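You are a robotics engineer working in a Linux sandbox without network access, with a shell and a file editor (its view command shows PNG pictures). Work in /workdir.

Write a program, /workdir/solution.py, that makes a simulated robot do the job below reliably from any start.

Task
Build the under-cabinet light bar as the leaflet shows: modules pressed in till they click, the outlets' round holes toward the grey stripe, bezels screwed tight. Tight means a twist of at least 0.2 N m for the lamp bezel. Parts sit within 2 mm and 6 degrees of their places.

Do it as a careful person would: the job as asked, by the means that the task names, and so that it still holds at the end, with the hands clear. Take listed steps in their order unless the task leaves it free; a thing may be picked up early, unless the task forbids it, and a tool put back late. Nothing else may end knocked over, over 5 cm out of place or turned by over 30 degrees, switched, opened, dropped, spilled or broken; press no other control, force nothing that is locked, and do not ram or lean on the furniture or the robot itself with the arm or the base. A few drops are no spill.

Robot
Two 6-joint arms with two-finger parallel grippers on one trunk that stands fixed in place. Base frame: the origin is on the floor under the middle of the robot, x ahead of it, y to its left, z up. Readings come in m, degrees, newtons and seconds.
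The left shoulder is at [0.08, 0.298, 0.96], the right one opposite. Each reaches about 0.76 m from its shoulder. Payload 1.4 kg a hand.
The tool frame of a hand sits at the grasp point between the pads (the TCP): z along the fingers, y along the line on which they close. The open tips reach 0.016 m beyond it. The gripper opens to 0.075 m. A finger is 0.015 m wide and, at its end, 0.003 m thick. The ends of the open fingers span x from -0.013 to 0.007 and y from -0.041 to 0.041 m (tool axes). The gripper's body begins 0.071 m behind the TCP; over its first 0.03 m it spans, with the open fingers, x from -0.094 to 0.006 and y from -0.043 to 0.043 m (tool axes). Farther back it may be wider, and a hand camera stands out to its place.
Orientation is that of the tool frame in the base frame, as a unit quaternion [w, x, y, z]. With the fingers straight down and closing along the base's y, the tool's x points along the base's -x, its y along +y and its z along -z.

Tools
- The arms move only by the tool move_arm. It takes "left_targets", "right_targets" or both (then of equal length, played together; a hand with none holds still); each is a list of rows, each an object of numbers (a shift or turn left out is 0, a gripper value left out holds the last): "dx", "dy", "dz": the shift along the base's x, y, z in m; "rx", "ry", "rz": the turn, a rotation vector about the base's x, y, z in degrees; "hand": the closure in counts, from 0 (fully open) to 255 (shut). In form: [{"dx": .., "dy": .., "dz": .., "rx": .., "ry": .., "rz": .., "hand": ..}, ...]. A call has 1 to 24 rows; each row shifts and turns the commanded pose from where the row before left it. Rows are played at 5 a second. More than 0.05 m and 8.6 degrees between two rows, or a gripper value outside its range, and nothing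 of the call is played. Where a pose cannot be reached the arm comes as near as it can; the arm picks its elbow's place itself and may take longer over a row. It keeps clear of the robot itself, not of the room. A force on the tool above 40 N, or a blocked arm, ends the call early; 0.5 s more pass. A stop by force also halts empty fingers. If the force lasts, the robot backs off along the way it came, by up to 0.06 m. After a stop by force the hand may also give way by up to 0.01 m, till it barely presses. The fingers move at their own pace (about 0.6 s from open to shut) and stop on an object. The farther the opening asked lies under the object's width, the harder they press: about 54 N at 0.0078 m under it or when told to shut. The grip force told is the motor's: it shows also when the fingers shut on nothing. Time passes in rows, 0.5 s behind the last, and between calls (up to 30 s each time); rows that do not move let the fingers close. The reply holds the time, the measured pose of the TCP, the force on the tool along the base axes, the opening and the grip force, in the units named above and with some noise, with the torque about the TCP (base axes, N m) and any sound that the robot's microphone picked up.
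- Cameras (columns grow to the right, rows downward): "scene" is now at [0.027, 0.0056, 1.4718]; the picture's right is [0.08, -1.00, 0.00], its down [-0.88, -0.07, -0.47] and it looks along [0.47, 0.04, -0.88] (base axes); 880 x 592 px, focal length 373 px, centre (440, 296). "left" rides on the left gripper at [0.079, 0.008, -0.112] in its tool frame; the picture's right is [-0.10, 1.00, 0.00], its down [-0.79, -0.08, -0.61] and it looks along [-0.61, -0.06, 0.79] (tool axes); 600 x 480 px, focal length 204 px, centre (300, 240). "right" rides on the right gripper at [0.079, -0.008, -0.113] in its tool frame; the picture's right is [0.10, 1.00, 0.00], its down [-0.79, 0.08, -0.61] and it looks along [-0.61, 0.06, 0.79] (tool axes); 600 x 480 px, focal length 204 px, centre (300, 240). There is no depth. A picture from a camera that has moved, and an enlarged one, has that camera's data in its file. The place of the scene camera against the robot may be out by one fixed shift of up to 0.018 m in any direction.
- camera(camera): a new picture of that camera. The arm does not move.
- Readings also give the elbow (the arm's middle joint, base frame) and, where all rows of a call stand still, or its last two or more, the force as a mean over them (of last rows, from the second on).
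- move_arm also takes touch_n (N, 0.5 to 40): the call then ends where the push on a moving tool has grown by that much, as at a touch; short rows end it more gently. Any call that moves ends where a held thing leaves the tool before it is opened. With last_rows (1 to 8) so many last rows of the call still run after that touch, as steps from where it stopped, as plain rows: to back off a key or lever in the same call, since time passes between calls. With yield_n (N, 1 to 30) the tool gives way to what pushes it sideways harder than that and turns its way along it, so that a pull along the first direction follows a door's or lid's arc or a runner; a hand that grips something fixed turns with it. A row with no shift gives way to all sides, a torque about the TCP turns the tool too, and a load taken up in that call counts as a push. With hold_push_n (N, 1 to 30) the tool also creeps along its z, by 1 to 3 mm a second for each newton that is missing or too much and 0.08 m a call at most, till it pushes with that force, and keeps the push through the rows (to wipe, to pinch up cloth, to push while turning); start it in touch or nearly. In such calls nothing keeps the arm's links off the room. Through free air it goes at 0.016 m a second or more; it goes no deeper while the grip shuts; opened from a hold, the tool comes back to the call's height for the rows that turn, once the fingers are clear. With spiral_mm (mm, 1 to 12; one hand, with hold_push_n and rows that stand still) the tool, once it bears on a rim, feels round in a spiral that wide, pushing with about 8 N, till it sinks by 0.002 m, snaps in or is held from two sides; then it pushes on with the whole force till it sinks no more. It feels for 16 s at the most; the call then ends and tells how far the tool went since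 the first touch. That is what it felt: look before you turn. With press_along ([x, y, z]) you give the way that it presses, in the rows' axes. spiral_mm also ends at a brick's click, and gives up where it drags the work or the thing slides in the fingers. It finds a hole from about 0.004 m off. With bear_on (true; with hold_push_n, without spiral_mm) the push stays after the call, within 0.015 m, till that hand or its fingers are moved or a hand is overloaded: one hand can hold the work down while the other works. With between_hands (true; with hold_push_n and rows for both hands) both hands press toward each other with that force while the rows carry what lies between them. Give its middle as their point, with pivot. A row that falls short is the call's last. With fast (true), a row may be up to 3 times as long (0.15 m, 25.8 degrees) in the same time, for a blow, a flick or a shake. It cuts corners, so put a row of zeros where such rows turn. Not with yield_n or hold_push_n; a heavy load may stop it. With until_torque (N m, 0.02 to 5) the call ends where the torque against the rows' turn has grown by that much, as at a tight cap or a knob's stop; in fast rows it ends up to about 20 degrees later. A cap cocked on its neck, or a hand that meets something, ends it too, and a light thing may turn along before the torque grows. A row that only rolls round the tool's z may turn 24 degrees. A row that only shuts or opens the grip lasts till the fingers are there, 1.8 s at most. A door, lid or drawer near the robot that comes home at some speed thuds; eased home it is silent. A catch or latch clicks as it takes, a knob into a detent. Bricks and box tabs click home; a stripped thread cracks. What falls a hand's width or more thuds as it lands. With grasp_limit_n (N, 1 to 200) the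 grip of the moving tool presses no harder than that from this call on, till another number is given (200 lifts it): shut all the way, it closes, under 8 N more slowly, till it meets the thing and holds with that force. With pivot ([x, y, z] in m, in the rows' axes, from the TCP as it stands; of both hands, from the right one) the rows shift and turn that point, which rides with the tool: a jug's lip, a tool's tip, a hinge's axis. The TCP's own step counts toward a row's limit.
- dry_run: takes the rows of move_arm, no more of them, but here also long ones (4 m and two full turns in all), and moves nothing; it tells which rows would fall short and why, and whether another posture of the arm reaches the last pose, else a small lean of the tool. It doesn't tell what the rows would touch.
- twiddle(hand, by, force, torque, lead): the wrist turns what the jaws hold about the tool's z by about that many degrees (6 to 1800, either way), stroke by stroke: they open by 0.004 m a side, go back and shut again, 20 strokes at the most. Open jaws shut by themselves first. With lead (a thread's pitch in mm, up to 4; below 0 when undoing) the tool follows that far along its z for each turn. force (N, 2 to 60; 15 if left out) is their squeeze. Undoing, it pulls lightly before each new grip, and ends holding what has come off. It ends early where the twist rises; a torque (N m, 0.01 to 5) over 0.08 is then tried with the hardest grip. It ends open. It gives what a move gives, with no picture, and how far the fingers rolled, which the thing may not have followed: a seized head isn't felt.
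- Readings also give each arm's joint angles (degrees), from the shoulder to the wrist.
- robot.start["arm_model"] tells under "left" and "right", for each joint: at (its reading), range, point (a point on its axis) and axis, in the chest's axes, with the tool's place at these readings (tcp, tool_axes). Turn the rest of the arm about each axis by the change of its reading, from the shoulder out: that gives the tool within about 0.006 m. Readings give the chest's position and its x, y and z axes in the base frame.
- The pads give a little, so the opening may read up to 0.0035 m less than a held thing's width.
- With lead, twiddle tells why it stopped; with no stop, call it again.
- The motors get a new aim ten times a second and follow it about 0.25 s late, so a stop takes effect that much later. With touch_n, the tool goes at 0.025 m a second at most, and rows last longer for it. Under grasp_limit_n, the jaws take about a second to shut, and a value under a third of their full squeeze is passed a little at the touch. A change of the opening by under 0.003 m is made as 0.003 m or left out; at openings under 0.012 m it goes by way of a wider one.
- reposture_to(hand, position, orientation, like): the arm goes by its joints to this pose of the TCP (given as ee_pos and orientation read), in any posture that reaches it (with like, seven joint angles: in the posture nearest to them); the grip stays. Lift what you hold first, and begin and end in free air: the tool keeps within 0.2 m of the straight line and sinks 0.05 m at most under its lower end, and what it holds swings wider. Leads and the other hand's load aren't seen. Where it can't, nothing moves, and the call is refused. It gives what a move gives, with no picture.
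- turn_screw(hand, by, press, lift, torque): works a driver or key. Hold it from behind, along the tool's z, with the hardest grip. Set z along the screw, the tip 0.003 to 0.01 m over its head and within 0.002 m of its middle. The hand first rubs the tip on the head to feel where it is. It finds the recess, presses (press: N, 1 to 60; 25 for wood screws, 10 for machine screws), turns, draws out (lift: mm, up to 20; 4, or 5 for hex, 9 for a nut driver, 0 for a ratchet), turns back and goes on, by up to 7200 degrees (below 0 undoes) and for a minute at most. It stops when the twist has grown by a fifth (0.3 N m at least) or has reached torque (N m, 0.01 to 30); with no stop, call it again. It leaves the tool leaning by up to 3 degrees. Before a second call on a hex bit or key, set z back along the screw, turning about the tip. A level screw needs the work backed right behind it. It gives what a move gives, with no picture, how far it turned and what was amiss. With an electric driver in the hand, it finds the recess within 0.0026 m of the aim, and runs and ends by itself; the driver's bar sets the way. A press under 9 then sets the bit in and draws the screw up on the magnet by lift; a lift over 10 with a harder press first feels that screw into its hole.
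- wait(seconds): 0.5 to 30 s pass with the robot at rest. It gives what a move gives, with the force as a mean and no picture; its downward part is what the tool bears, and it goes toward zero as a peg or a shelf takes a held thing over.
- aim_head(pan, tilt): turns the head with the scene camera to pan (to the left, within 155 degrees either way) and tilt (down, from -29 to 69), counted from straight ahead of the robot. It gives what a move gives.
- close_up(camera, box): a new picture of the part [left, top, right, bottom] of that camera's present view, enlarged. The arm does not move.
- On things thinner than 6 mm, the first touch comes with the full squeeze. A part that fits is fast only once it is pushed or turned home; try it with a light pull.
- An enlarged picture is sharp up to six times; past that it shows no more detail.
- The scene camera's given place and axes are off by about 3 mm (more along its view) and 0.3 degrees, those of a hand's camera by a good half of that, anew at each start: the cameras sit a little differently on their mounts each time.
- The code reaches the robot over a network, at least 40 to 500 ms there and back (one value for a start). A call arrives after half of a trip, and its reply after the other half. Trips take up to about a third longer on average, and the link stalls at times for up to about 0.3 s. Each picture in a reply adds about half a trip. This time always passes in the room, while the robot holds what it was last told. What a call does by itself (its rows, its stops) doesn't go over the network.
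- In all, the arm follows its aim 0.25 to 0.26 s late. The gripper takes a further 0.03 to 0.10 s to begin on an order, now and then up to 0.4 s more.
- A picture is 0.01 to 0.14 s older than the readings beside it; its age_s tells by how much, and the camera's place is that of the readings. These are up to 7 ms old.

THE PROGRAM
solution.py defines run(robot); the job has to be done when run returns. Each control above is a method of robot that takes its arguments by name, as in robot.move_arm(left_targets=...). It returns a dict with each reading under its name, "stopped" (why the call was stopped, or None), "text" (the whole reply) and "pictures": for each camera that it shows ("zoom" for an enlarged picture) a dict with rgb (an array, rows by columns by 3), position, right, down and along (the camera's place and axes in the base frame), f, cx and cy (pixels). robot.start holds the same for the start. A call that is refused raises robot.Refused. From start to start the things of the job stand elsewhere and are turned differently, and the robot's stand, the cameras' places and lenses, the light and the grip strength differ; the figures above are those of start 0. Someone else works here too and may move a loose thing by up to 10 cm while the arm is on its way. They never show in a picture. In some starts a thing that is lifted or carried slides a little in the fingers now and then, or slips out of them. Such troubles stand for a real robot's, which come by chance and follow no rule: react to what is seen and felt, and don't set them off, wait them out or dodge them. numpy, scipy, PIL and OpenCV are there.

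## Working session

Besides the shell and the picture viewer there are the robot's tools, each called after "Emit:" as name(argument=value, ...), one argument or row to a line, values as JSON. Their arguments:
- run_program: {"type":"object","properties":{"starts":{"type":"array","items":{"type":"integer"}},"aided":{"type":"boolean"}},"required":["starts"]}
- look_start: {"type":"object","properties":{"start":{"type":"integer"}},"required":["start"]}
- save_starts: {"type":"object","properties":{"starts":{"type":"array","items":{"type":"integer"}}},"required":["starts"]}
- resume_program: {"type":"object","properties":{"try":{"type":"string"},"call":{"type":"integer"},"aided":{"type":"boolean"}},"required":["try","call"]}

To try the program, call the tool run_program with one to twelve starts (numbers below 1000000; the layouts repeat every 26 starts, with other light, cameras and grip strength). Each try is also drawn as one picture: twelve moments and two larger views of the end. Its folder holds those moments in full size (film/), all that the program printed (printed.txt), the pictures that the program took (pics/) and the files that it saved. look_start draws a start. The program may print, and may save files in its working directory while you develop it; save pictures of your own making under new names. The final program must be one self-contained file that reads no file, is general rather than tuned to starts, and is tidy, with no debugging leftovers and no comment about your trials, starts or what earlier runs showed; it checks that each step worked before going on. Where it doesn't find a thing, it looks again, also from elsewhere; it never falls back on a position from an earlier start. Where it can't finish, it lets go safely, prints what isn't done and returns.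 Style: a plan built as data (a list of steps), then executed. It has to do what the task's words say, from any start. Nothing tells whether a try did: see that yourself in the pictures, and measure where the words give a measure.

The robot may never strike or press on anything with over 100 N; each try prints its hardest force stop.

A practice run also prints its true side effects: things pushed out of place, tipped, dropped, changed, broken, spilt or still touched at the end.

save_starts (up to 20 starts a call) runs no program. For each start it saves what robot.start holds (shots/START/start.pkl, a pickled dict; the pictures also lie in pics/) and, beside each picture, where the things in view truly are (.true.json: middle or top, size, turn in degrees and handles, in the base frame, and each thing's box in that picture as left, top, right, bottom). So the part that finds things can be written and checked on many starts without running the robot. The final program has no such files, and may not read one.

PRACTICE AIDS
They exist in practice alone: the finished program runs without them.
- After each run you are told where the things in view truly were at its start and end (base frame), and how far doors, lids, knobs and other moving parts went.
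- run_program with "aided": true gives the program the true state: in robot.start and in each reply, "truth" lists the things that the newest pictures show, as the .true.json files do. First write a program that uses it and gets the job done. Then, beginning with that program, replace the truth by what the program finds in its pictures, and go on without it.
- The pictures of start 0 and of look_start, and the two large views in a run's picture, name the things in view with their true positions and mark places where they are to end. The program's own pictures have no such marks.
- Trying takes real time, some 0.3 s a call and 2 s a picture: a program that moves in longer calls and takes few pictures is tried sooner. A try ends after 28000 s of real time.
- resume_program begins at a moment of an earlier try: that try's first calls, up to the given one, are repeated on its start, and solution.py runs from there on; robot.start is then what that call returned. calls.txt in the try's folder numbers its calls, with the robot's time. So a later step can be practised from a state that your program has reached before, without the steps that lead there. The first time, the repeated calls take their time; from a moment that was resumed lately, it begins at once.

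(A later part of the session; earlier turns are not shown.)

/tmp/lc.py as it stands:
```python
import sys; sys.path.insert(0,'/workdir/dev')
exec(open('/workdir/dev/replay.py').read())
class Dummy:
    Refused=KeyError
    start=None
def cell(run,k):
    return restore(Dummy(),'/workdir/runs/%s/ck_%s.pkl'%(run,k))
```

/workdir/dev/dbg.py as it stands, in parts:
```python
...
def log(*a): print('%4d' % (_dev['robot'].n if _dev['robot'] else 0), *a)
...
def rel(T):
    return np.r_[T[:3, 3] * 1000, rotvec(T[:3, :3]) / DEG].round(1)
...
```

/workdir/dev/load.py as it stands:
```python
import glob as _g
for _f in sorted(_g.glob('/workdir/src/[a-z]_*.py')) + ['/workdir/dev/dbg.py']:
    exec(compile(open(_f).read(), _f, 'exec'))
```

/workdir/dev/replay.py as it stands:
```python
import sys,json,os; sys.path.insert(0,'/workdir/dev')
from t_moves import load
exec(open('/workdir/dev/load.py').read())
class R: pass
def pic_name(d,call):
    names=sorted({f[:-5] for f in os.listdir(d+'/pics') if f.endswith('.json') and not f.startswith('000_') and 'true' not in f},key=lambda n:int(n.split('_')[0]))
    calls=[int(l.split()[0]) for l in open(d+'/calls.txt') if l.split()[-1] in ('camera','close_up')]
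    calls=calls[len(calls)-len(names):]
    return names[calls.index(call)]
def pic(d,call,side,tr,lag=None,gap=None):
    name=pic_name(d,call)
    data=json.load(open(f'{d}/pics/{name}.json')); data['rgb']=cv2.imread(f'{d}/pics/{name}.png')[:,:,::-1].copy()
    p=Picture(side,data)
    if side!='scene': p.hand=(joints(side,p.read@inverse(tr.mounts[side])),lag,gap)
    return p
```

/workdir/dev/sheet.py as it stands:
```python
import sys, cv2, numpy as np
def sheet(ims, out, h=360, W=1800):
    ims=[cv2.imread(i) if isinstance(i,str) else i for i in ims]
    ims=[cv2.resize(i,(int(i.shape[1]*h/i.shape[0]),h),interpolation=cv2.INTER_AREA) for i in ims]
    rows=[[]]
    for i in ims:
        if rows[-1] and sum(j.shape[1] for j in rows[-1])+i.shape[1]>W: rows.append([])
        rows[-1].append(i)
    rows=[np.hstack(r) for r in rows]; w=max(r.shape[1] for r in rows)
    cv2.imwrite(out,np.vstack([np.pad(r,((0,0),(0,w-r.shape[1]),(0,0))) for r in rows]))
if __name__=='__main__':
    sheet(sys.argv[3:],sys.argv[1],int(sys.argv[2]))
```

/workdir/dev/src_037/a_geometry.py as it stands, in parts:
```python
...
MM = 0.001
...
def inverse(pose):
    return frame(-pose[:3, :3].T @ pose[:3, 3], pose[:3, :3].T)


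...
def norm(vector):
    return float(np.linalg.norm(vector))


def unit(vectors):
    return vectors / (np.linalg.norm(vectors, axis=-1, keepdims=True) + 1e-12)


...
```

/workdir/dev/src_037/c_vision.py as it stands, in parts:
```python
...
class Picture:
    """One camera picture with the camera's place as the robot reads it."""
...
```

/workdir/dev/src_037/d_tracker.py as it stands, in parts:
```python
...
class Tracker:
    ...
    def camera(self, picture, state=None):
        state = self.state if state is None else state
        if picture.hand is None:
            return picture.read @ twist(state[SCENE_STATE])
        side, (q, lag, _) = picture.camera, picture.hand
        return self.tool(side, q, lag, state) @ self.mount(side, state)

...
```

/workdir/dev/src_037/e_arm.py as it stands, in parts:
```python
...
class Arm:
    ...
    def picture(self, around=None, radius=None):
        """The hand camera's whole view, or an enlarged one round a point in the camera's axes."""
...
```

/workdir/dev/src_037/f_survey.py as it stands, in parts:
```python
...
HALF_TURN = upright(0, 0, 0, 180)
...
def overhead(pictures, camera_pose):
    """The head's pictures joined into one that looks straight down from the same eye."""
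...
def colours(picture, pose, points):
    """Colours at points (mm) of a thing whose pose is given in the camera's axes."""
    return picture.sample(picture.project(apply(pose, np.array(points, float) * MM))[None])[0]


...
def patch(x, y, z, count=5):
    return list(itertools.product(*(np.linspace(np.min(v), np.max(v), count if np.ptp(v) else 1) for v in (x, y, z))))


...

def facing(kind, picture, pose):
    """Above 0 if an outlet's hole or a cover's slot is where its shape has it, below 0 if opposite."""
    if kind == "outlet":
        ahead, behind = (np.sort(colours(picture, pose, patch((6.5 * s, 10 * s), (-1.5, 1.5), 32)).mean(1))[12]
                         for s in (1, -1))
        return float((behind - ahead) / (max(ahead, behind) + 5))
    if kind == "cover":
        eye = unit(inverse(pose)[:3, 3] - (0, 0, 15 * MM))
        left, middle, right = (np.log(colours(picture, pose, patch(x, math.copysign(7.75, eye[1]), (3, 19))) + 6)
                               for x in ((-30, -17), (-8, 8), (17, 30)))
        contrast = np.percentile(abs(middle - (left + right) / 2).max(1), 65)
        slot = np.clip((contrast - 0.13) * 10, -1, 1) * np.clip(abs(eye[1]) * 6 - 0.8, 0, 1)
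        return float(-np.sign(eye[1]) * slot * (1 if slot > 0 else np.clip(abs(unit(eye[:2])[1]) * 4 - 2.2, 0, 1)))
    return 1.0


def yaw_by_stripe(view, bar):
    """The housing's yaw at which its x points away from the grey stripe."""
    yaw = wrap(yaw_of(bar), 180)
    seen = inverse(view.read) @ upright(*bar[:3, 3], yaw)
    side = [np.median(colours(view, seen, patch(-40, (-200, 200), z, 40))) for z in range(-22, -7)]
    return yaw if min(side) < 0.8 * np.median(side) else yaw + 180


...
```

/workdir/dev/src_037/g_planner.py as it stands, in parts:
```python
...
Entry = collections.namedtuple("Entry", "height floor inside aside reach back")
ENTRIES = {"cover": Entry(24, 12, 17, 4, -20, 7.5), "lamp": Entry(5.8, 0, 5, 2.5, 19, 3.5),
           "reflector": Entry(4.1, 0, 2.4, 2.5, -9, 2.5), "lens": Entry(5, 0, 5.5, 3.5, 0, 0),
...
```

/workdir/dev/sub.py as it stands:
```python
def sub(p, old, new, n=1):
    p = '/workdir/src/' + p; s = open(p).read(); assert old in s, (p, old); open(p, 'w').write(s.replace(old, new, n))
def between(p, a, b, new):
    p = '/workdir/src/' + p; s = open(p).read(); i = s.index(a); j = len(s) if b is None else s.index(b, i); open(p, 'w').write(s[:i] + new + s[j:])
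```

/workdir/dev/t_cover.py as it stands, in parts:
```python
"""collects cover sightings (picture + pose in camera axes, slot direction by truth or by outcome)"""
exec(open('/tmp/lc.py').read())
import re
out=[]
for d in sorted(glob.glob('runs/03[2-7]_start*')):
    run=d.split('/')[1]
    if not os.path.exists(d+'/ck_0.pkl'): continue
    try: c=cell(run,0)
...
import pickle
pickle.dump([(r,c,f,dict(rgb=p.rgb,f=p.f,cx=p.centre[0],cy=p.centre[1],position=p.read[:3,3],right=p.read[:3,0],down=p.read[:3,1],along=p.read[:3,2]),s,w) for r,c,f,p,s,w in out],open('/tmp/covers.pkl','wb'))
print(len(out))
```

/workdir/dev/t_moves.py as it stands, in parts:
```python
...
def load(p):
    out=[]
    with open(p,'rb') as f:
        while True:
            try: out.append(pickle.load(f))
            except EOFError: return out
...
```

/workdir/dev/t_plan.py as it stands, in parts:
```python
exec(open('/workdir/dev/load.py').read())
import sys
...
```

View /tmp/s.png

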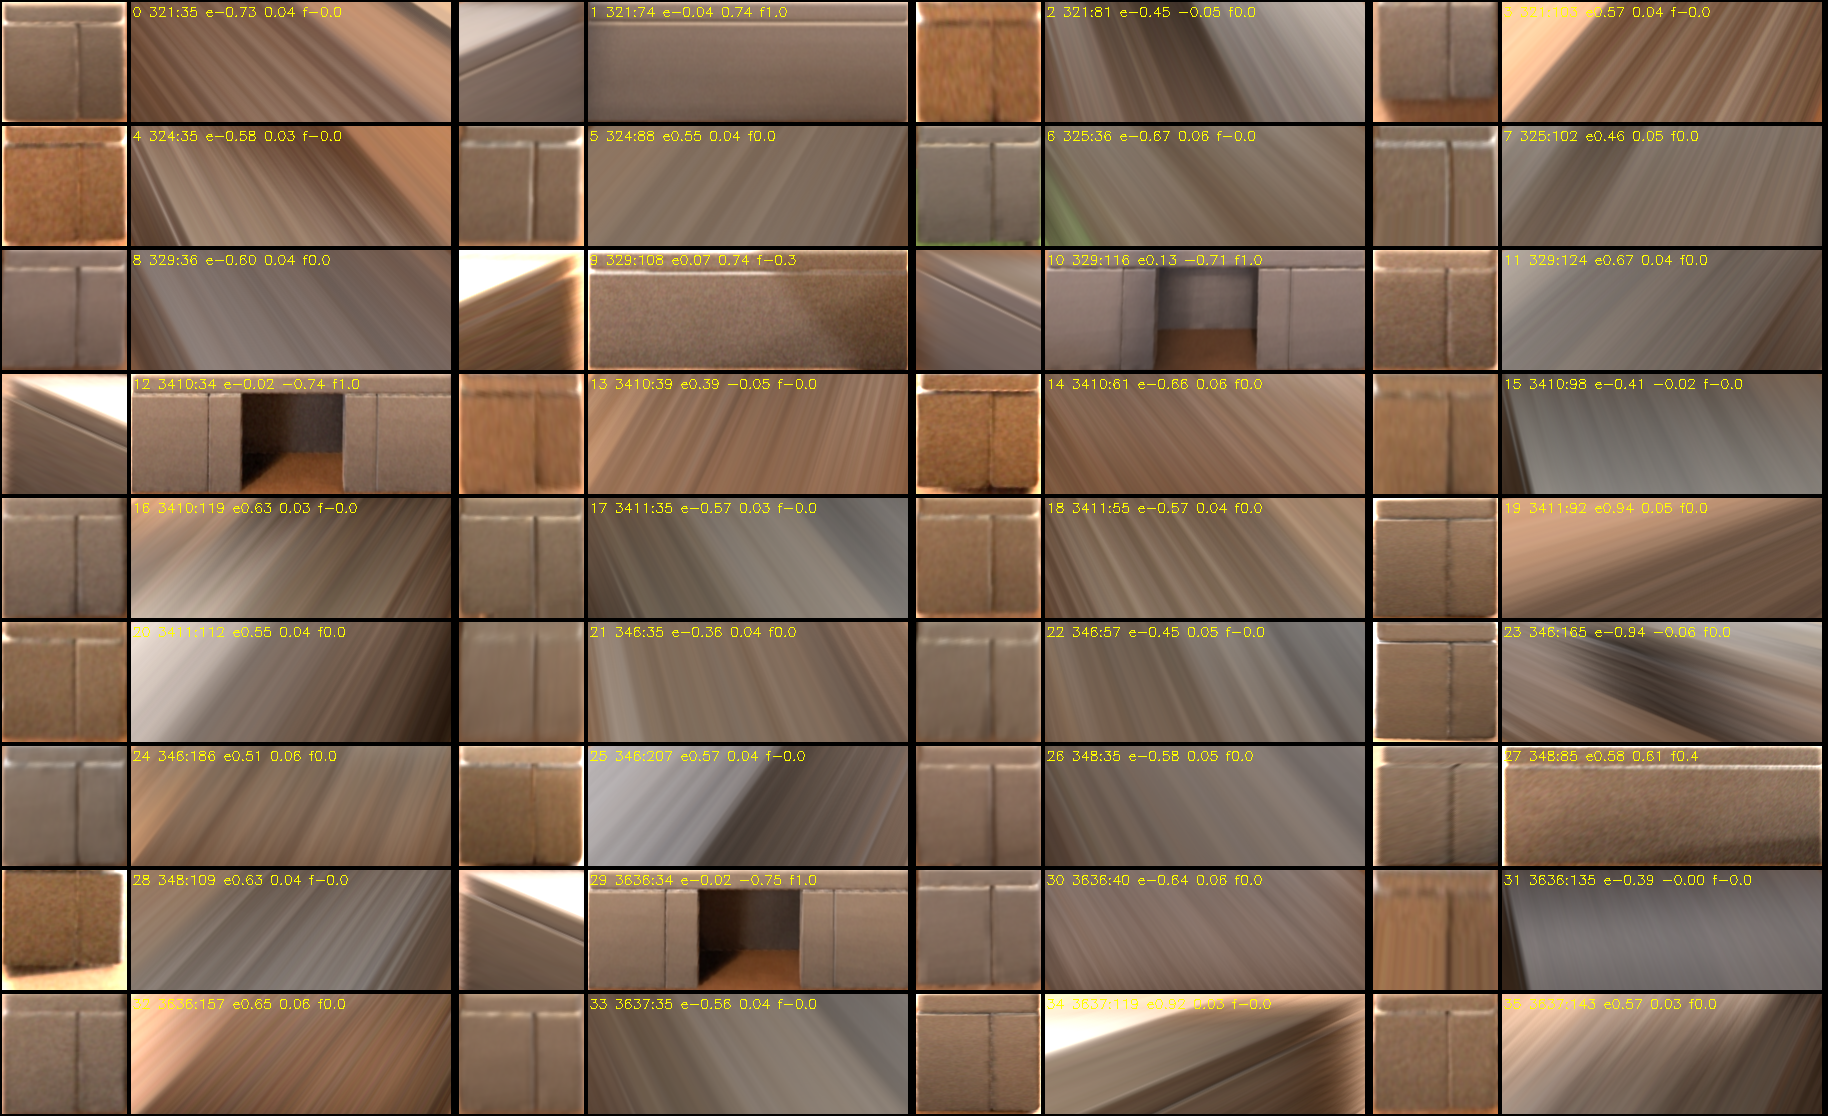

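```bash
cd /workdir; cat > /tmp/c3.py <<'E'
exec(open('/workdir/dev/load.py').read())
D=pickle.load(open('/tmp/covers.pkl','rb'))
def seam(picture, pose):
    eye = inverse(pose)[:3, 3] - (0, 0, 15 * MM)
    ys = np.linspace(-5, 5, 41)
    face = colours(picture, pose, [(math.copysign(40, eye[0]), y, z) for z in range(6, 21) for y in ys])
    profile = np.log(face.mean(1) + 6).reshape(-1, len(ys)).mean(0)
    ridge = abs(2 * profile[3:-3] - profile[:-6] - profile[6:])
    y=ys[3:-3]
    ahead, behind = (ridge[abs(y - s * 1.7) < 1].max() for s in (1, -1))
    return ahead, behind, picture.f*MM/norm(eye), unit(eye)
def slot(picture,pose):
    eye = unit(inverse(pose)[:3, 3] - (0, 0, 15 * MM))
    v=[]
    for s in (-1,1):
        a,b=(np.log(colours(picture,pose,patch((s*x,s*(x+2)),math.copysign(7.75,eye[1]),(3,19)))+6) for x in (9.4,14.4))
        v.append(np.percentile(abs(a-b).max(1),65))
    return v
for i,(r,c,f,data,pose,w) in enumerate(D):
    p=Picture('left',data); a,b,sc,e=seam(p,pose)
    print(i,r,c,'e %.2f %.2f'%tuple(e[:2]),'px/mm %.1f'%sc,'seam %.3f %.3f -> %.2f'%(a,b,(a-b)/(a+b+0.03)),'old %.2f'%facing('cover',p,pose), ('slot %.2f %.2f'%tuple(slot(p,pose))) if abs(e[1])>0.14 else '')
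E
python /tmp/c3.py
```

```text
0 032_start1 35 e -0.73 0.04 px/mm 4.7 seam 0.260 0.019 -> 0.78 old -0.00 
1 032_start1 74 e -0.04 0.74 px/mm 4.3 seam 0.016 0.009 -> 0.14 old 1.00 slot 0.02 0.02
2 032_start1 81 e -0.45 -0.05 px/mm 4.7 seam 0.168 0.037 -> 0.56 old 0.00 
3 032_start1 103 e 0.57 0.04 px/mm 4.8 seam 0.371 0.044 -> 0.73 old -0.00 
4 032_start4 35 e -0.58 0.03 px/mm 4.6 seam 0.105 0.030 -> 0.46 old -0.00 
5 032_start4 88 e 0.55 0.04 px/mm 4.7 seam 0.777 0.022 -> 0.91 old 0.00 
6 032_start5 36 e -0.67 0.06 px/mm 4.6 seam 0.320 0.009 -> 0.87 old -0.00 
7 032_start5 102 e 0.46 0.05 px/mm 4.7 seam 0.582 0.028 -> 0.87 old 0.00 
8 032_start9 36 e -0.60 0.04 px/mm 4.6 seam 0.297 0.009 -> 0.86 old 0.00 
9 032_start9 108 e 0.07 0.74 px/mm 4.3 seam 0.008 0.034 -> -0.36 old -0.26 slot 0.07 0.14
10 032_start9 116 e 0.13 -0.71 px/mm 4.2 seam 0.015 0.029 -> -0.18 old 1.00 slot 0.74 0.71
11 032_start9 124 e 0.67 0.04 px/mm 4.6 seam 0.517 0.027 -> 0.85 old 0.00 
12 034_start10 34 e -0.02 -0.74 px/mm 4.3 seam 0.011 0.017 -> -0.12 old 1.00 slot 1.50 0.74
13 034_start10 39 e 0.39 -0.05 px/mm 4.7 seam 0.310 0.024 -> 0.79 old -0.00 
14 034_start10 61 e -0.66 0.06 px/mm 4.6 seam 0.166 0.018 -> 0.69 old 0.00 
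15 034_start10 98 e -0.41 -0.02 px/mm 4.6 seam 0.490 0.036 -> 0.82 old -0.00 
16 034_start10 119 e 0.63 0.03 px/mm 4.6 seam 0.511 0.014 -> 0.89 old -0.00 
17 034_start11 35 e -0.57 0.03 px/mm 4.6 seam 0.494 0.016 -> 0.89 old -0.00 
18 034_start11 55 e -0.57 0.04 px/mm 4.6 seam 0.480 0.011 -> 0.90 old 0.00 
19 034_start11 92 e 0.94 0.05 px/mm 4.5 seam 0.269 0.030 -> 0.72 old 0.00 
20 034_start11 112 e 0.55 0.04 px/mm 4.6 seam 0.344 0.009 -> 0.88 old 0.00 
21 034_start6 35 e -0.36 0.04 px/mm 4.8 seam 0.476 0.012 -> 0.90 old 0.00 
22 034_start6 57 e -0.45 0.05 px/mm 4.7 seam 0.337 0.004 -> 0.90 old -0.00 
23 034_start6 165 e -0.94 -0.06 px/mm 4.5 seam 0.307 0.019 -> 0.81 old 0.00 
24 034_start6 186 e 0.51 0.06 px/mm 4.6 seam 0.584 0.012 -> 0.91 old 0.00 
25 034_start6 207 e 0.57 0.04 px/mm 4.7 seam 0.059 0.021 -> 0.35 old -0.00 
26 034_start8 35 e -0.58 0.05 px/mm 4.5 seam 0.497 0.012 -> 0.90 old 0.00 
27 034_start8 85 e 0.58 0.61 px/mm 4.5 seam 0.474 0.020 -> 0.87 old 0.36 slot 0.07 0.06
28 034_start8 109 e 0.63 0.04 px/mm 4.6 seam 0.189 0.041 -> 0.57 old -0.00 
29 036_start36 34 e -0.02 -0.75 px/mm 4.3 seam 0.017 0.016 -> 0.02 old 1.00 slot 1.49 0.76
30 036_start36 40 e -0.64 0.06 px/mm 4.6 seam 0.292 0.009 -> 0.86 old 0.00 
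31 036_start36 135 e -0.39 -0.00 px/mm 4.6 seam 0.628 0.047 -> 0.82 old -0.00 
32 036_start36 157 e 0.65 0.06 px/mm 4.6 seam 0.479 0.014 -> 0.89 old 0.00 
33 036_start37 35 e -0.56 0.04 px/mm 4.5 seam 0.390 0.007 -> 0.90 old -0.00 
34 036_start37 119 e 0.92 0.03 px/mm 4.3 seam 0.276 0.015 -> 0.81 old -0.00 
35 036_start37 143 e 0.57 0.03 px/mm 4.6 seam 0.212 0.045 -> 0.58 old 0.00 
36 036_start38 34 e -0.12 0.71 px/mm 4.2 seam 0.013 0.026 -> -0.18 old -0.27 slot 0.13 0.07
37 036_start38 38 e 0.43 0.59 px/mm 4.3 seam 0.230 0.054 -> 0.56 old 0.76 slot 0.06 0.08
38 036_start38 43 e -0.60 0.04 px/mm 4.7 seam 0.639 0.029 -> 0.87 old -0.00 
39 036_start38 105 e -0.70 -0.49 px/mm 4.2 seam 0.371 0.028 -> 0.80 old 1.00 slot 1.17 1.38
40 036_start38 111 e -0.84 -0.06 px/mm 4.4 seam 0.537 0.025 -> 0.86 old 0.00 
41 036_start38 133 e 0.66 0.04 px/mm 4.6 seam 0.354 0.026 -> 0.80 old -0.00 
42 036_start52 35 e 0.43 -0.02 px/mm 4.7 seam 0.244 0.005 -> 0.86 old -0.00 
43 036_start52 57 e -0.55 0.04 px/mm 4.6 seam 0.372 0.005 -> 0.90 old 0.00 
44 036_start52 91 e -0.63 -0.50 px/mm 4.6 seam 0.383 0.005 -> 0.91 old 1.00 slot 1.08 0.93
45 036_start52 115 e 0.57 0.07 px/mm 4.7 seam 0.510 0.025 -> 0.86 old 0.00 
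46 036_start52 139 e 0.58 0.05 px/mm 4.7 seam 0.288 0.028 -> 0.75 old -0.00 
47 037_start26 35 e 0.45 -0.02 px/mm 4.7 seam 0.178 0.034 -> 0.59 old -0.00 
48 037_start26 57 e -0.56 0.05 px/mm 4.6 seam 0.490 0.011 -> 0.90 old 0.00 
49 037_start26 91 e -0.65 -0.48 px/mm 4.6 seam 0.425 0.020 -> 0.85 old 1.00 slot 1.03 0.90
50 037_start26 116 e 0.63 0.06 px/mm 4.7 seam 0.572 0.016 -> 0.90 old 0.00 
51 037_start28 34 e -0.56 0.37 px/mm 4.6 seam 0.861 0.023 -> 0.92 old -1.00 slot 0.08 0.11
52 037_start28 38 e 0.04 0.73 px/mm 4.3 seam 0.017 0.020 -> -0.06 old -0.20 slot 0.07 0.05
53 037_start28 42 e -0.49 0.52 px/mm 4.2 seam 0.620 0.010 -> 0.92 old -0.14 slot 0.07 0.06
54 037_start28 46 e 0.58 -0.39 px/mm 4.5 seam 0.021 0.890 -> -0.92 old 0.33 slot 0.07 0.09
55 037_start28 69 e -0.54 0.04 px/mm 4.6 seam 0.014 0.370 -> -0.86 old 0.00 
56 037_start28 221 e -0.36 0.68 px/mm 4.3 seam 0.072 0.028 -> 0.34 old 0.66 slot 0.05 0.06
57 037_start28 228 e 0.49 -0.08 px/mm 4.7 seam 0.237 0.022 -> 0.74 old 0.00 
58 037_start28 252 e -0.73 0.05 px/mm 4.6 seam 0.384 0.024 -> 0.82 old 0.00 
59 037_start28 293 e 0.56 0.04 px/mm 4.5 seam 0.413 0.011 -> 0.88 old -0.00 
60 037_start29 36 e -0.51 0.04 px/mm 4.6 seam 0.043 0.026 -> 0.17 old 0.00 
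61 037_start29 57 e -0.57 0.05 px/mm 4.6 seam 0.524 0.025 -> 0.86 old 0.00 
62 037_start29 127 e 0.85 0.05 px/mm 4.4 seam 0.121 0.026 -> 0.53 old 0.00 
63 037_start33 34 e 0.78 -0.38 px/mm 4.4 seam 0.467 0.008 -> 0.91 old 1.00 slot 1.47 1.17
64 037_start33 61 e -0.67 0.05 px/mm 4.6 seam 0.257 0.017 -> 0.79 old 0.00 
65 037_start33 115 e -0.43 -0.04 px/mm 4.7 seam 0.460 0.007 -> 0.91 old 0.00 
66 037_start33 140 e 0.67 0.04 px/mm 4.6 seam 0.370 0.006 -> 0.90 old -0.00 
```

```bash
cd /workdir; ls runs/037_start28 | tr '\n' ' '; ls runs/037_start28/pics | head -12; ls shots | tr '\n' ' '; cat > /tmp/c4.py <<'E'
exec(open('/tmp/lc.py').read())
def slot(picture,pose,a0=9.4,b0=14.4):
    eye = unit(inverse(pose)[:3, 3] - (0, 0, 15 * MM))
    v=[]
    for s in (-1,1):
        a,b=(np.log(colours(picture,pose,patch((s*x,s*(x+2)),math.copysign(7.75,eye[1]),(3,19)))+6) for x in (a0,b0))
        v.append(np.percentile(abs(a-b).max(1),65))
    return min(v)
for d in sorted(glob.glob('runs/03[2-7]_start*')):
    run=d.split('/')[1]
    if not os.path.exists(d+'/ck_0.pkl'): continue
    try: c=cell(run,0); n=c.robot.n
    except Exception as e: continue
    ps=[pic(d,k,'scene',c.tracker) for k in range(24,31)]
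    view=overhead(ps,c.tracker.camera(ps[0]))
    for p in c.parts:
        if p.kind=='cover':
            pose=inverse(view.read)@p.pose; e=unit(inverse(pose)[:3,3])
            print(run,rel(p.pose)[[0,1,5]],'e %.2f %.2f'%tuple(e[:2]),'old %.2f'%facing('cover',view,pose),'slot %.2f %.2f'%(slot(view,pose),slot(view,pose,8,15.5)))
E
python /tmp/c4.py
```

```text
calls.txt ck_0.pkl ck_1.pkl ck_10.pkl ck_11.pkl ck_12.pkl ck_13.pkl ck_14.pkl ck_15.pkl ck_16.pkl ck_17.pkl ck_18.pkl ck_2.pkl ck_3.pkl ck_4.pkl ck_5.pkl ck_6.pkl ck_7.pkl ck_8.pkl ck_9.pkl ck_t1.pkl ck_t2.pkl film film.png fits moves.pkl out.txt pics printed.txt solution.py 000_left.json
000_left.png
000_right.json
000_right.png
000_scene.json
000_scene.png
005_scene.json
005_scene.png
008_left.json
008_left.png
009_right.json
009_right.png
0 1 10 11 12 2 3 4 5 6 7 8 9 032_start1 [628.6 275.2   1.8] e -0.61 -0.26 old 0.78 slot 0.17 0.23
032_start1 [309.   24.2  16.8] e -0.35 0.07 old 0.00 slot 0.07 0.04
032_start4 [358.5 207.8   5. ] e -0.41 -0.21 old 0.47 slot 0.42 0.48
032_start4 [ 288.2 -263.5  -90. ] e -0.32 -0.31 old 1.00 slot 0.71 0.89
032_start5 [576.6 230.1 -90. ] e 0.24 -0.57 old 1.00 slot 1.30 1.22
032_start5 [ 450.4 -384.3  -81.8] e -0.47 -0.38 old 1.00 slot 0.97 1.11
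032_start9 [389.  -26.4 168.2] e 0.42 0.05 old 0.00 slot 0.04 0.04
032_start9 [ 316.3  171.1 -105. ] e 0.28 -0.27 old 0.87 slot 0.27 0.32
034_start10 [ 370.9  181.3 -126.8] e 0.41 -0.18 old 0.28 slot 0.15 0.19
034_start10 [ 471.3 -353.8   45. ] e -0.05 0.59 old 1.00 slot 0.03 0.03
034_start11 [488.9 259.8 -41.8] e -0.18 -0.55 old 1.00 slot 1.18 1.38
034_start11 [ 733.4 -317.1 -161.8] e 0.53 -0.49 old 1.00 slot 0.90 1.00
034_start6 [651.7 -92.4  65. ] e -0.18 0.62 old 1.00 slot 0.02 0.02
034_start6 [226.5 252.9 -58.2] e 0.13 -0.37 old 1.00 slot 1.21 1.33
034_start8 [484.1 320.8 -46.8] e -0.08 -0.59 old 1.00 slot 1.23 1.28
034_start8 [ 691.5 -178.6  105. ] e 0.34 0.58 old 0.89 slot 0.03 0.02
035_start26 [ 666.  -218.9  -71.8] e -0.41 -0.52 old 1.00 slot 0.99 1.12
035_start26 [321.8 382.1 166.8] e 0.21 0.49 old 0.90 slot 0.06 0.05
035_start28 [613.7 308.9  90. ] e -0.32 0.58 old 1.00 slot 0.02 0.02
035_start28 [ 350.1 -302.7   86.8] e 0.32 0.38 old 0.60 slot 0.02 0.02
035_start29 [ 668.3 -106.  -135. ] e 0.38 -0.54 old 1.00 slot 0.86 0.98
035_start29 [ 423.3  150.4 -125. ] e 0.41 -0.28 old 0.89 slot 0.38 0.47
035_start33 [ 465.4 -380.2   16.8] e -0.32 0.52 old 0.87 slot 0.01 0.02
035_start33 [ 711.2  304.1 -130. ] e 0.63 -0.31 old 1.00 slot 0.60 0.76
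036_start36 [ 370.1  181.9 -126.8] e 0.40 -0.18 old 0.29 slot 0.11 0.13
036_start36 [ 471.2 -353.2   45. ] e -0.05 0.59 old 0.97 slot 0.03 0.04
036_start37 [488.9 262.8 -41.8] e -0.19 -0.54 old 1.00 slot 1.31 1.36
036_start37 [ 734.5 -314.4 -161.8] e 0.53 -0.49 old 1.00 slot 0.90 1.02
036_start38 [ 686.5 -187.    10. ] e -0.61 0.30 old 0.00 slot 0.05 0.06
036_start38 [551.1 425.9  78.2] e -0.51 0.44 old 0.29 slot 0.06 0.06
036_start52 [ 665.9 -219.1  -71.8] e -0.40 -0.53 old 1.00 slot 0.99 1.14
036_start52 [322.7 381.9 166.8] e 0.21 0.50 old 0.84 slot 0.06 0.06
037_start26 [ 666.1 -218.6  -71.8] e -0.41 -0.52 old 1.00 slot 0.97 1.11
037_start26 [321.9 382.1 166.8] e 0.21 0.49 old 0.83 slot 0.04 0.05
037_start28 [614.7 311.6  90. ] e -0.32 0.58 old 1.00 slot 0.02 0.02
037_start28 [ 351.8 -301.3   86.8] e 0.32 0.38 old 0.54 slot 0.02 0.02
037_start29 [ 423.9  151.  -123.3] e 0.40 -0.29 old 0.96 slot 0.38 0.49
037_start29 [ 668.3 -106.4 -135. ] e 0.38 -0.54 old 1.00 slot 0.83 0.98
037_start33 [ 465.8 -379.9   16.8] e -0.32 0.52 old 0.86 slot 0.01 0.02
037_start33 [ 712.2  305.1 -128.2] e 0.62 -0.33 old 1.00 slot 0.69 0.80
```

```bash
cd /workdir; cat > /tmp/ed4.py <<'E'
exec(open('/workdir/dev/sub.py').read())
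between('f_survey.py', "def facing(kind", "def yaw_by_stripe", '''def slot_sense(picture, pose, eye):
    """Which way a cover faces, by whether the slot's two edges show on its near side."""
    bands = [np.log(colours(picture, pose, patch(x, math.copysign(7.75, eye[1]), (3, 19))) + 6)
             for x in ((-17.5, -15.5), (-10, -8), (8, 10), (15.5, 17.5))]
    contrast = min(np.percentile(abs(a - b).max(1), 65) for a, b in (bands[:2], bands[2:]))
    slot = np.clip((contrast - 0.15) * 10, -1, 1) * np.clip(abs(eye[1]) * 6 - 0.8, 0, 1)
    return -np.sign(eye[1]) * slot * (1 if slot > 0 else np.clip(abs(unit(eye[:2])[1]) * 4 - 2.2, 0, 1))


def seam_sense(picture, pose, eye):
    """Which way a cover faces, by the seam on its near end: that lies toward its closed side."""
    across = np.linspace(-3.5, 3.5, 29)
    face = colours(picture, pose, [(math.copysign(40, eye[0]), y, z) for z in range(6, 21) for y in across])
    profile = np.log(face.mean(1) + 6).reshape(-1, len(across)).mean(0)
    ridge = abs(2 * profile[3:-3] - profile[:-6] - profile[6:])
    behind, ahead = ridge[:8].max(), ridge[-8:].max()
    return 3 * (ahead - behind) / (ahead + behind + 0.08) * np.clip(abs(eye[0]) * 5 - 1, 0, 1)


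def facing(kind, picture, pose):
    """Above 0 if an outlet's hole or a cover's slot is where its shape has it, below 0 if opposite."""
    if kind == "outlet":
        ahead, behind = (np.sort(colours(picture, pose, patch((6.5 * s, 10 * s), (-1.5, 1.5), 32)).mean(1))[12]
                         for s in (1, -1))
        return float((behind - ahead) / (max(ahead, behind) + 5))
    if kind == "cover":
        eye = unit(inverse(pose)[:3, 3] - (0, 0, 15 * MM))
        return float(slot_sense(picture, pose, eye) + (seam_sense(picture, pose, eye) if picture.hand else 0))
    return 1.0


''')
sub('g_planner.py', "Entry(24, 12, 17, 4, -20, 7.5)", "Entry(24, 12, 17, 4, -20, 10)")
E
python /tmp/ed4.py; cat > /tmp/c5.py <<'E'
exec(open('/workdir/dev/load.py').read())
D=pickle.load(open('/tmp/covers.pkl','rb'))
o=[]
for i,(r,c,f,data,pose,w) in enumerate(D):
    p=Picture('left',data); p.hand=(1,2,3); o.append('%d:%.1f/%.1f'%(i,facing('cover',p,pose),facing('cover',p,pose@HALF_TURN)))
print(*o)
E
python /tmp/c5.py; python /tmp/c4.py | awk '{printf "%s ", $(NF-3)}'; sed -n '/===== USB module/,/CKPT 5 /p' runs/037_start29/out.txt | grep -v "stray?" | cut -c1-190 | head -150
```

```text
0:2.0/-2.0 1:1.0/-1.0 2:1.4/-1.4 3:2.0/-2.0 4:0.8/-0.8 5:2.6/-2.6 6:2.3/-2.3 7:2.4/-2.4 8:2.2/-2.2 9:0.9/-0.9 10:1.0/-1.0 11:2.4/-2.4 12:1.0/-1.0 13:2.0/-2.0 14:1.7/-1.7 15:2.2/-2.2 16:2.5/-2.5 17:2.4/-2.4 18:2.5/-2.5 19:1.9/-1.9 20:2.3/-2.3 21:1.9/-1.9 22:2.4/-2.4 23:2.1/-2.1 24:2.5/-2.5 25:0.7/-0.7 26:2.5/-2.5 27:3.1/-3.1 28:1.5/-1.5 29:1.0/-1.0 30:2.2/-2.2 31:2.3/-2.3 32:2.4/-2.4 33:2.4/-2.4 34:2.1/-2.1 35:1.5/-1.5 36:0.9/-0.9 37:2.8/-2.8 38:2.4/-2.4 39:3.1/-3.1 40:2.4/-2.4 41:2.1/-2.1 42:2.2/-2.2 43:2.4/-2.4 44:3.4/-3.4 45:2.4/-2.4 46:2.0/-2.0 47:1.5/-1.5 48:2.5/-2.5 49:3.3/-3.3 50:2.5/-2.5 51:2.6/-2.6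 52:0.8/-0.8 53:3.1/-3.1 54:-2.6/2.6 55:-2.3/2.3 56:1.7/-1.7 57:2.0/-2.0 58:2.3/-2.3 59:2.4/-2.4 60:0.2/-0.2 61:2.4/-2.4 62:1.3/-1.3 63:3.5/-3.5 64:2.0/-2.0 65:2.5/-2.5 66:2.4/-2.4
0.62 0.00 0.47 1.00 1.00 1.00 0.00 0.87 0.10 1.00 1.00 1.00 1.00 1.00 1.00 1.00 1.00 1.00 1.00 0.87 1.00 0.89 1.00 1.00 0.00 1.00 1.00 1.00 0.00 0.35 1.00 0.93 1.00 0.97 1.00 0.87 0.96 1.00 1.00 1.00  286 ===== USB module
 286 choose usb [ 744.  -153.6  135. ] right [ 15.1  75.  262.5  57.   -6. ]
 295   far 0.63 0.62 jump 1.4
 295   look 0.74 [-0.5 -1.6 -0.   0.   0.   1.1] bar 0.63 [521.3 116.1  -0.6]
 295   sighted usb [-0.5 -1.6 -0.   0.   0.   1.1] facing 1.00
 295   settle [-5.5 -4.2 14.7]
 296   settle [-0.6 -2.4  1. ]
 298   look 0.73 [-0.9 -0.7 -0.   0.   0.   1.3]
 298   settle [-0.6 -0.5  0.1]
 300   shut 0.0
USB module: the fingers didn't get hold of the usb
 300 CKPT t1 t=421
 314 head: bar 0.88 0.88 [521.4 116.2  -0.5] [521.4 116.2  -0.5]
 314 survey 14 usb(760,-172)! switch(592,-209) lamp(403,260) lamp(548,444) lamp(357,444) reflector(282,-67) reflector(274,-155) reflector(322,196) lens(379,-8) lens(412,-104) lens(509,-166) 
 314 ===== USB module
 314 choose usb [ 760.7 -172.8  124.9] right [ 18.6  75.  262.5  60.   -3. ]
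 319   examine usb [ 760.7 -172.8  124.9] 0.00 0.75 94.2
 319   examine usb [ 758.2 -173.8  -54.5] 0.61 0.75 95.0
 319   examine usb on its side [ 763.2 -174.1  -56. ] 0.34 0.24 -21.0
 319   examine usb on end [ 743.8 -175.5 -150. ] 0.37 0.32 -1.9
 319   examine usb upside down [ 756.7 -174.8 -168.5] 0.30 0.23 -24.7
 321   look 0.80 [ 0.   0.3 -0.   0.   0.  -0. ] bar 0.00 [521.4 116.1  -0.5]
 321   sighted usb [ 0.   0.3 -0.   0.   0.  -0. ] facing 1.00
 321 choose usb [ 762.3 -173.   125.1] right [ 18.9  75.  262.5  60.   -6. ]
 325   look 0.85 [-0.3  0.6 -0.   0.   0.  -0.1] bar 0.00 [521.3 116.   -0.5]
 325   sighted usb [-0.3  0.6 -0.   0.   0.  -0.1] facing 1.00
 325   settle [-1.  -3.3 16.2]
 326   settle [-1.5  0.1 -5.6]
 328   settle [ 0.3 -0.8 -1.5]
 330   look 0.77 [-0.2  0.8 -0.   0.   0.   0.6]
 330   settle [-3.5  0.3 -3.8]
 332   settle [-1.5 -1.2  3.3]
 333   settle [-1.7 -1.2 -2.2]
 335   settle [-3.5  1.1 -7.1]
 337   settle [ 3.9 -3.3  9.7]
 338   settle [-0.8 -0.4 -4.1]
 340   settle [ 0.8 -1.7  5.1]
USB module: the right hand doesn't come to rest where it should
 341 CKPT t2 t=486
 354 head: bar 0.88 0.88 [521.3 116.1  -0.5] [521.4 116.   -0.5]
 354 survey 14 usb(760,-172) switch(592,-209) lamp(403,260) lamp(548,444) lamp(357,444) reflector(282,-68) reflector(274,-156) reflector(322,196) lens(379,-9) lens(412,-104) lens(509,-166) b
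 354 ===== USB module
 354 choose usb [ 760.7 -172.8  124.9] right [ 20.6  75.  262.5  60.   -3. ]
 359   look 0.92 [-1.3 -0.9 -0.   0.   0.   0.2] bar 0.00 [521.3 115.9  -0.5]
 359   sighted usb [-1.3 -0.9 -0.   0.   0.   0.2] facing 1.00
 359   settle [-4.2  2.5 14.8]
 360   settle [-2.4 -2.1 -2. ]
 362   look 0.69 [-1.8 -0.7 -0.   0.   0.   0.2]
 362   settle [-2.4 -2.6 -1.3]
 364   shut 41.1
 366   look 0.69 [ 0.5  1.6 -0.8  3.2 -1.3 -3.8]
 366   mount cost 2014.0 of 12.0 held [ 2.  -0.4 -1.4 -2.6 -3.  -3.1]
 366   ANY SPOT
 371   look 0.81 [ 0.6  1.2 -0.4  2.7 -1.6 -3.8]
 375   set down [ -6.2  22.4 -25.1   0.4   0.   -0.6]
 376 choose usb [379.  113.9 137.7] left [  5.  56. 270.  42.   0.]
 385   examine usb [379.  113.9 137.7] 0.00 0.15 -35.0
 385   examine usb [384.  136.4 -28. ] 0.31 0.24 -16.6
 385   examine usb on its side [396.2 136.   52.5] 0.62 0.69 77.3
 385   examine usb on end [393.8 136.8  50.5] 0.52 0.52 38.4
 385   examine usb upside down [390.5 132.9 -33.5] 0.36 0.28 -11.9
 387   look 0.76 [ 0.3 -0.7 -1.1  0.2 -0.7 -0.2] bar 0.96 [521.4 115.9  -0.6]
 387   sighted usb on its side [ 0.3 -0.7 -1.1  0.2 -0.7 -0.2] facing 1.00
 395   examine usb on its side [398.1 135.8  51.5] 0.00 0.80 111.3
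 395   examine usb [ 384.2  120.5 -131.5] 0.37 0.33 -1.2
 395   examine usb on its side [397.1 135.5  50.5] 0.69 0.80 110.5
 395   examine usb on end [ 389.6  125.9 -125.5] 0.43 0.38 9.7
 395   examine usb upside down [ 391.2  125.5 -137. ] 0.40 0.27 -14.5
 397   look 0.79 [ 0.   0.2 -0.9  0.2 -1.4 -0. ] bar 0.95 [521.3 115.8  -0.6]
 397   sighted usb on its side [ 0.   0.2 -0.9  0.2 -1.4 -0. ] facing 1.00
 397 choose usb on its side [397.9 137.3  51.7] left [  2.8  62.1   0.  -24.    0. ]
 405   look 0.83 [-0.8  1.4  0.2  2.7 -0.3  0.4] bar 0.89 [521.4 115.9  -0.6]
 405   sighted usb on its side [-0.8  1.4  0.2  2.7 -0.3  0.4] facing 1.00
 405   settle [ 0.8  4.6 13.2]
 406   settle [ 0.5 -2.2  3.4]
 408   look 0.76 [-0.9  1.2  0.2  2.7 -0.3  0.4]
 408   settle [-0.1 -1.5  7.6]
 409   settle [-0.2 -2.   7.2]
 410   settle [ 0.4 -1.9  7. ]
 411   settle [ 0.2 -2.1  6.7]
 412   settle [-0.  -2.1  6.5]
 413   settle [ 0.6 -1.9  5.9]
 414   settle [ 0.8 -1.7  5.8]
USB module: the left hand doesn't come to rest where it should
 415 CKPT t3 t=624
 428 head: bar 0.88 0.88 [521.7 115.7  -0.6] [521.7 115.7  -0.6]
 428 survey 13 usb on its side(396,137) switch(592,-210) lamp(357,444) lamp(403,260) lamp(548,443) reflector(274,-156) reflector(282,-68) reflector(323,196) lens(379,-9) lens(412,-105) lens(
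 428 ===== USB module
 428 choose usb on its side [396.3 137.5  52.1] left [  5.3  62.1   0.  -24.    0. ]
 433   look 0.82 [ 0.6  1.3  0.5  2.5 -1.1  0.1] bar 0.93 [521.7 115.7  -0.6]
 433   sighted usb on its side [ 0.6  1.3  0.5  2.5 -1.1  0.1] facing 1.00
 433   settle [-0.5  3.8 13.8]
 434   settle [-0.  -0.4  1.1]
 436   look 0.65 [ 0.4  1.2  0.4  2.4 -0.7  0.2]
 436   settle [-1.7  1.1  8.3]
 437   settle [-1.3  2.2  7.4]
 438   settle [-1.3  2.3  7.4]
 439   settle [-1.1  1.9  8.2]
 440   settle [-0.8  0.6  8.6]
 441   settle [-0.9  0.6  7.7]
 442   settle [-0.9  0.9  7.3]
USB module: the left hand doesn't come to rest where it should
 443 CKPT t4 t=669
 456 head: bar 0.88 0.88 [522.  115.6  -0.6] [522.  115.6  -0.6]
 456 survey 13 usb on its side(395,138) switch(592,-210) lamp(403,260) lamp(357,444) lamp(548,443) reflector(274,-156) reflector(282,-68) reflector(323,196) lens(379,-9) lens(412,-105) lens(
 456 ===== USB module
 456 choose usb on its side [395.7 138.8  52.1] left [  6.5  62.1 180.   30.    0. ]
 462   look 0.89 [-1.8 -2.6  0.5 -4.8  1.5 -0.9] bar 0.90 [522.  115.6  -0.6]
 462   sighted usb on its side [-1.8 -2.6  0.5 -4.8  1.5 -0.9] facing 1.00
 462   settle [-1.8  4.6 14. ]
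 463   settle [ 2.  -1.1 -1.2]
 465   look 0.82 [-1.7 -2.7  0.5 -4.9  1.4 -0.8]
 465   settle [ 1.7 -2.1 -4.8]
 467   settle [-0.1 -1.1 -0.5]
 468   shut 41.1
 470   look 0.84 [ 0.1 -0.4  0.6 -0.2 -2.1  0.4]
 470   turn cost 2.2
 476   look 0.91 [-0.5 -0.3 -0.1  0.   0.1  0.4]
 480   set down [6.2 3.9 4.5 0.6 0.1 0.3]
 481 choose usb [293.6 366.5   0.7] left [ 5.6 56.  90.  42.   0. ]
 487   examine usb [293.6 366.5   0.7] 0.00 0.74 71.7
 487   examine usb [294.6 370.    5.5] 0.63 0.74 73.0
 487   examine usb on its side [308.6 370.2   3.5] 0.36 0.39 13.7
 487   examine usb on end [291.5 369.7   9.5] 0.42 0.41 19.1
 487   examine usb upside down [300.6 370.5   7.5] 0.47 0.47 34.7
 489   look 0.76 [ 0.1  0.3 -0.   0.   0.   0.3] bar 0.91 [521.9 115.9  -0.6]
 489   sighted usb [ 0.1  0.3 -0.   0.   0.   0.3] facing 1.00
 489 choose usb [294.7 370.    5.8] left [ 6.1 56.  90.  42.   0. ]
 495   look 0.85 [-0.2  0.4  0.   0.   0.  -0.2] bar 0.00 [521.9 115.9  -0.6]
 495   sighted usb [-0.2  0.4  0.   0.   0.  -0.2] facing 1.00
 495   settle [-0.4 -0.4 14.8]
 496   settle [-1.1  0.5 -1.6]
 498   look 0.76 [ 0.   0.2  0.   0.   0.  -0.2]
 498   settle [-1.2  0.2 -0.9]
 499   shut 40.5
 501   look 0.69 [-0.7 -0.4 -0.5  0.1  0.3  1.5]
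 501   mount cost 5.1 of 13.0 held [ 0.9 -0.3 -0.1  1.2  0.2  0.9]
 508   look 0.69 [-0.8 -2.5  0.  -0.5  0.2  0.6] bar 0.93 [522.3 116.1  -0.8]
 511   bear [-4.2  4.2 20.7  5.1  5.3 -0.1] [ 0.  0. -3.]
 512   bear [ 0.4  0.7 13.8  5.1  5.  -0.2] [ 1.1 -1.2 -3. ]
 513   bear [0.6 1.6 1.9 1.4 0.6 0.2] [ 0.  0. -3.]
 514   sunk [ 0.2 -0.1  0.5 -0.  -0.3 -0. ] 0.0
 517   look 0.81 [-0.3 -1.4 -0.4  0.9  0.3  0.6] bar 0.83 [522.6 116.1  -0.8]
 517   in? [-0.1  0.9  1.2  1.6 -0.  -0. ]
 518   press 8 [ 0.  0. -8.] [-6.2, 1.6, 8.7] [-1.5  0.2 -1.8] 0
 519   press 12 [  0.   0. -12.] [-5.6, 1.1, 12.6] [-2.3  0.9 -3.1] 0
 520   press 16 [  0.   0. -16.] [0.8, 0.5, 16.2] [-2.4  1.3 -3.9] 0
 521   ** heard: snap
 521   press 19 [  0.   0. -19.] [-3.7, 1.1, 18.2] [-3.1  1.5 -5.5] 1
 527   look 0.93 [-0.   0.8 -0.3 -0.3  0.1 -0.4] bar 0.84 [522.6 116.4  -0.7]
```

```bash
cd /workdir; python dev/sheet.py /tmp/s.png 400 runs/037_start29/fits/0{295,298,362,408,436,465}_look.jpg
```

```text
(no output)
```

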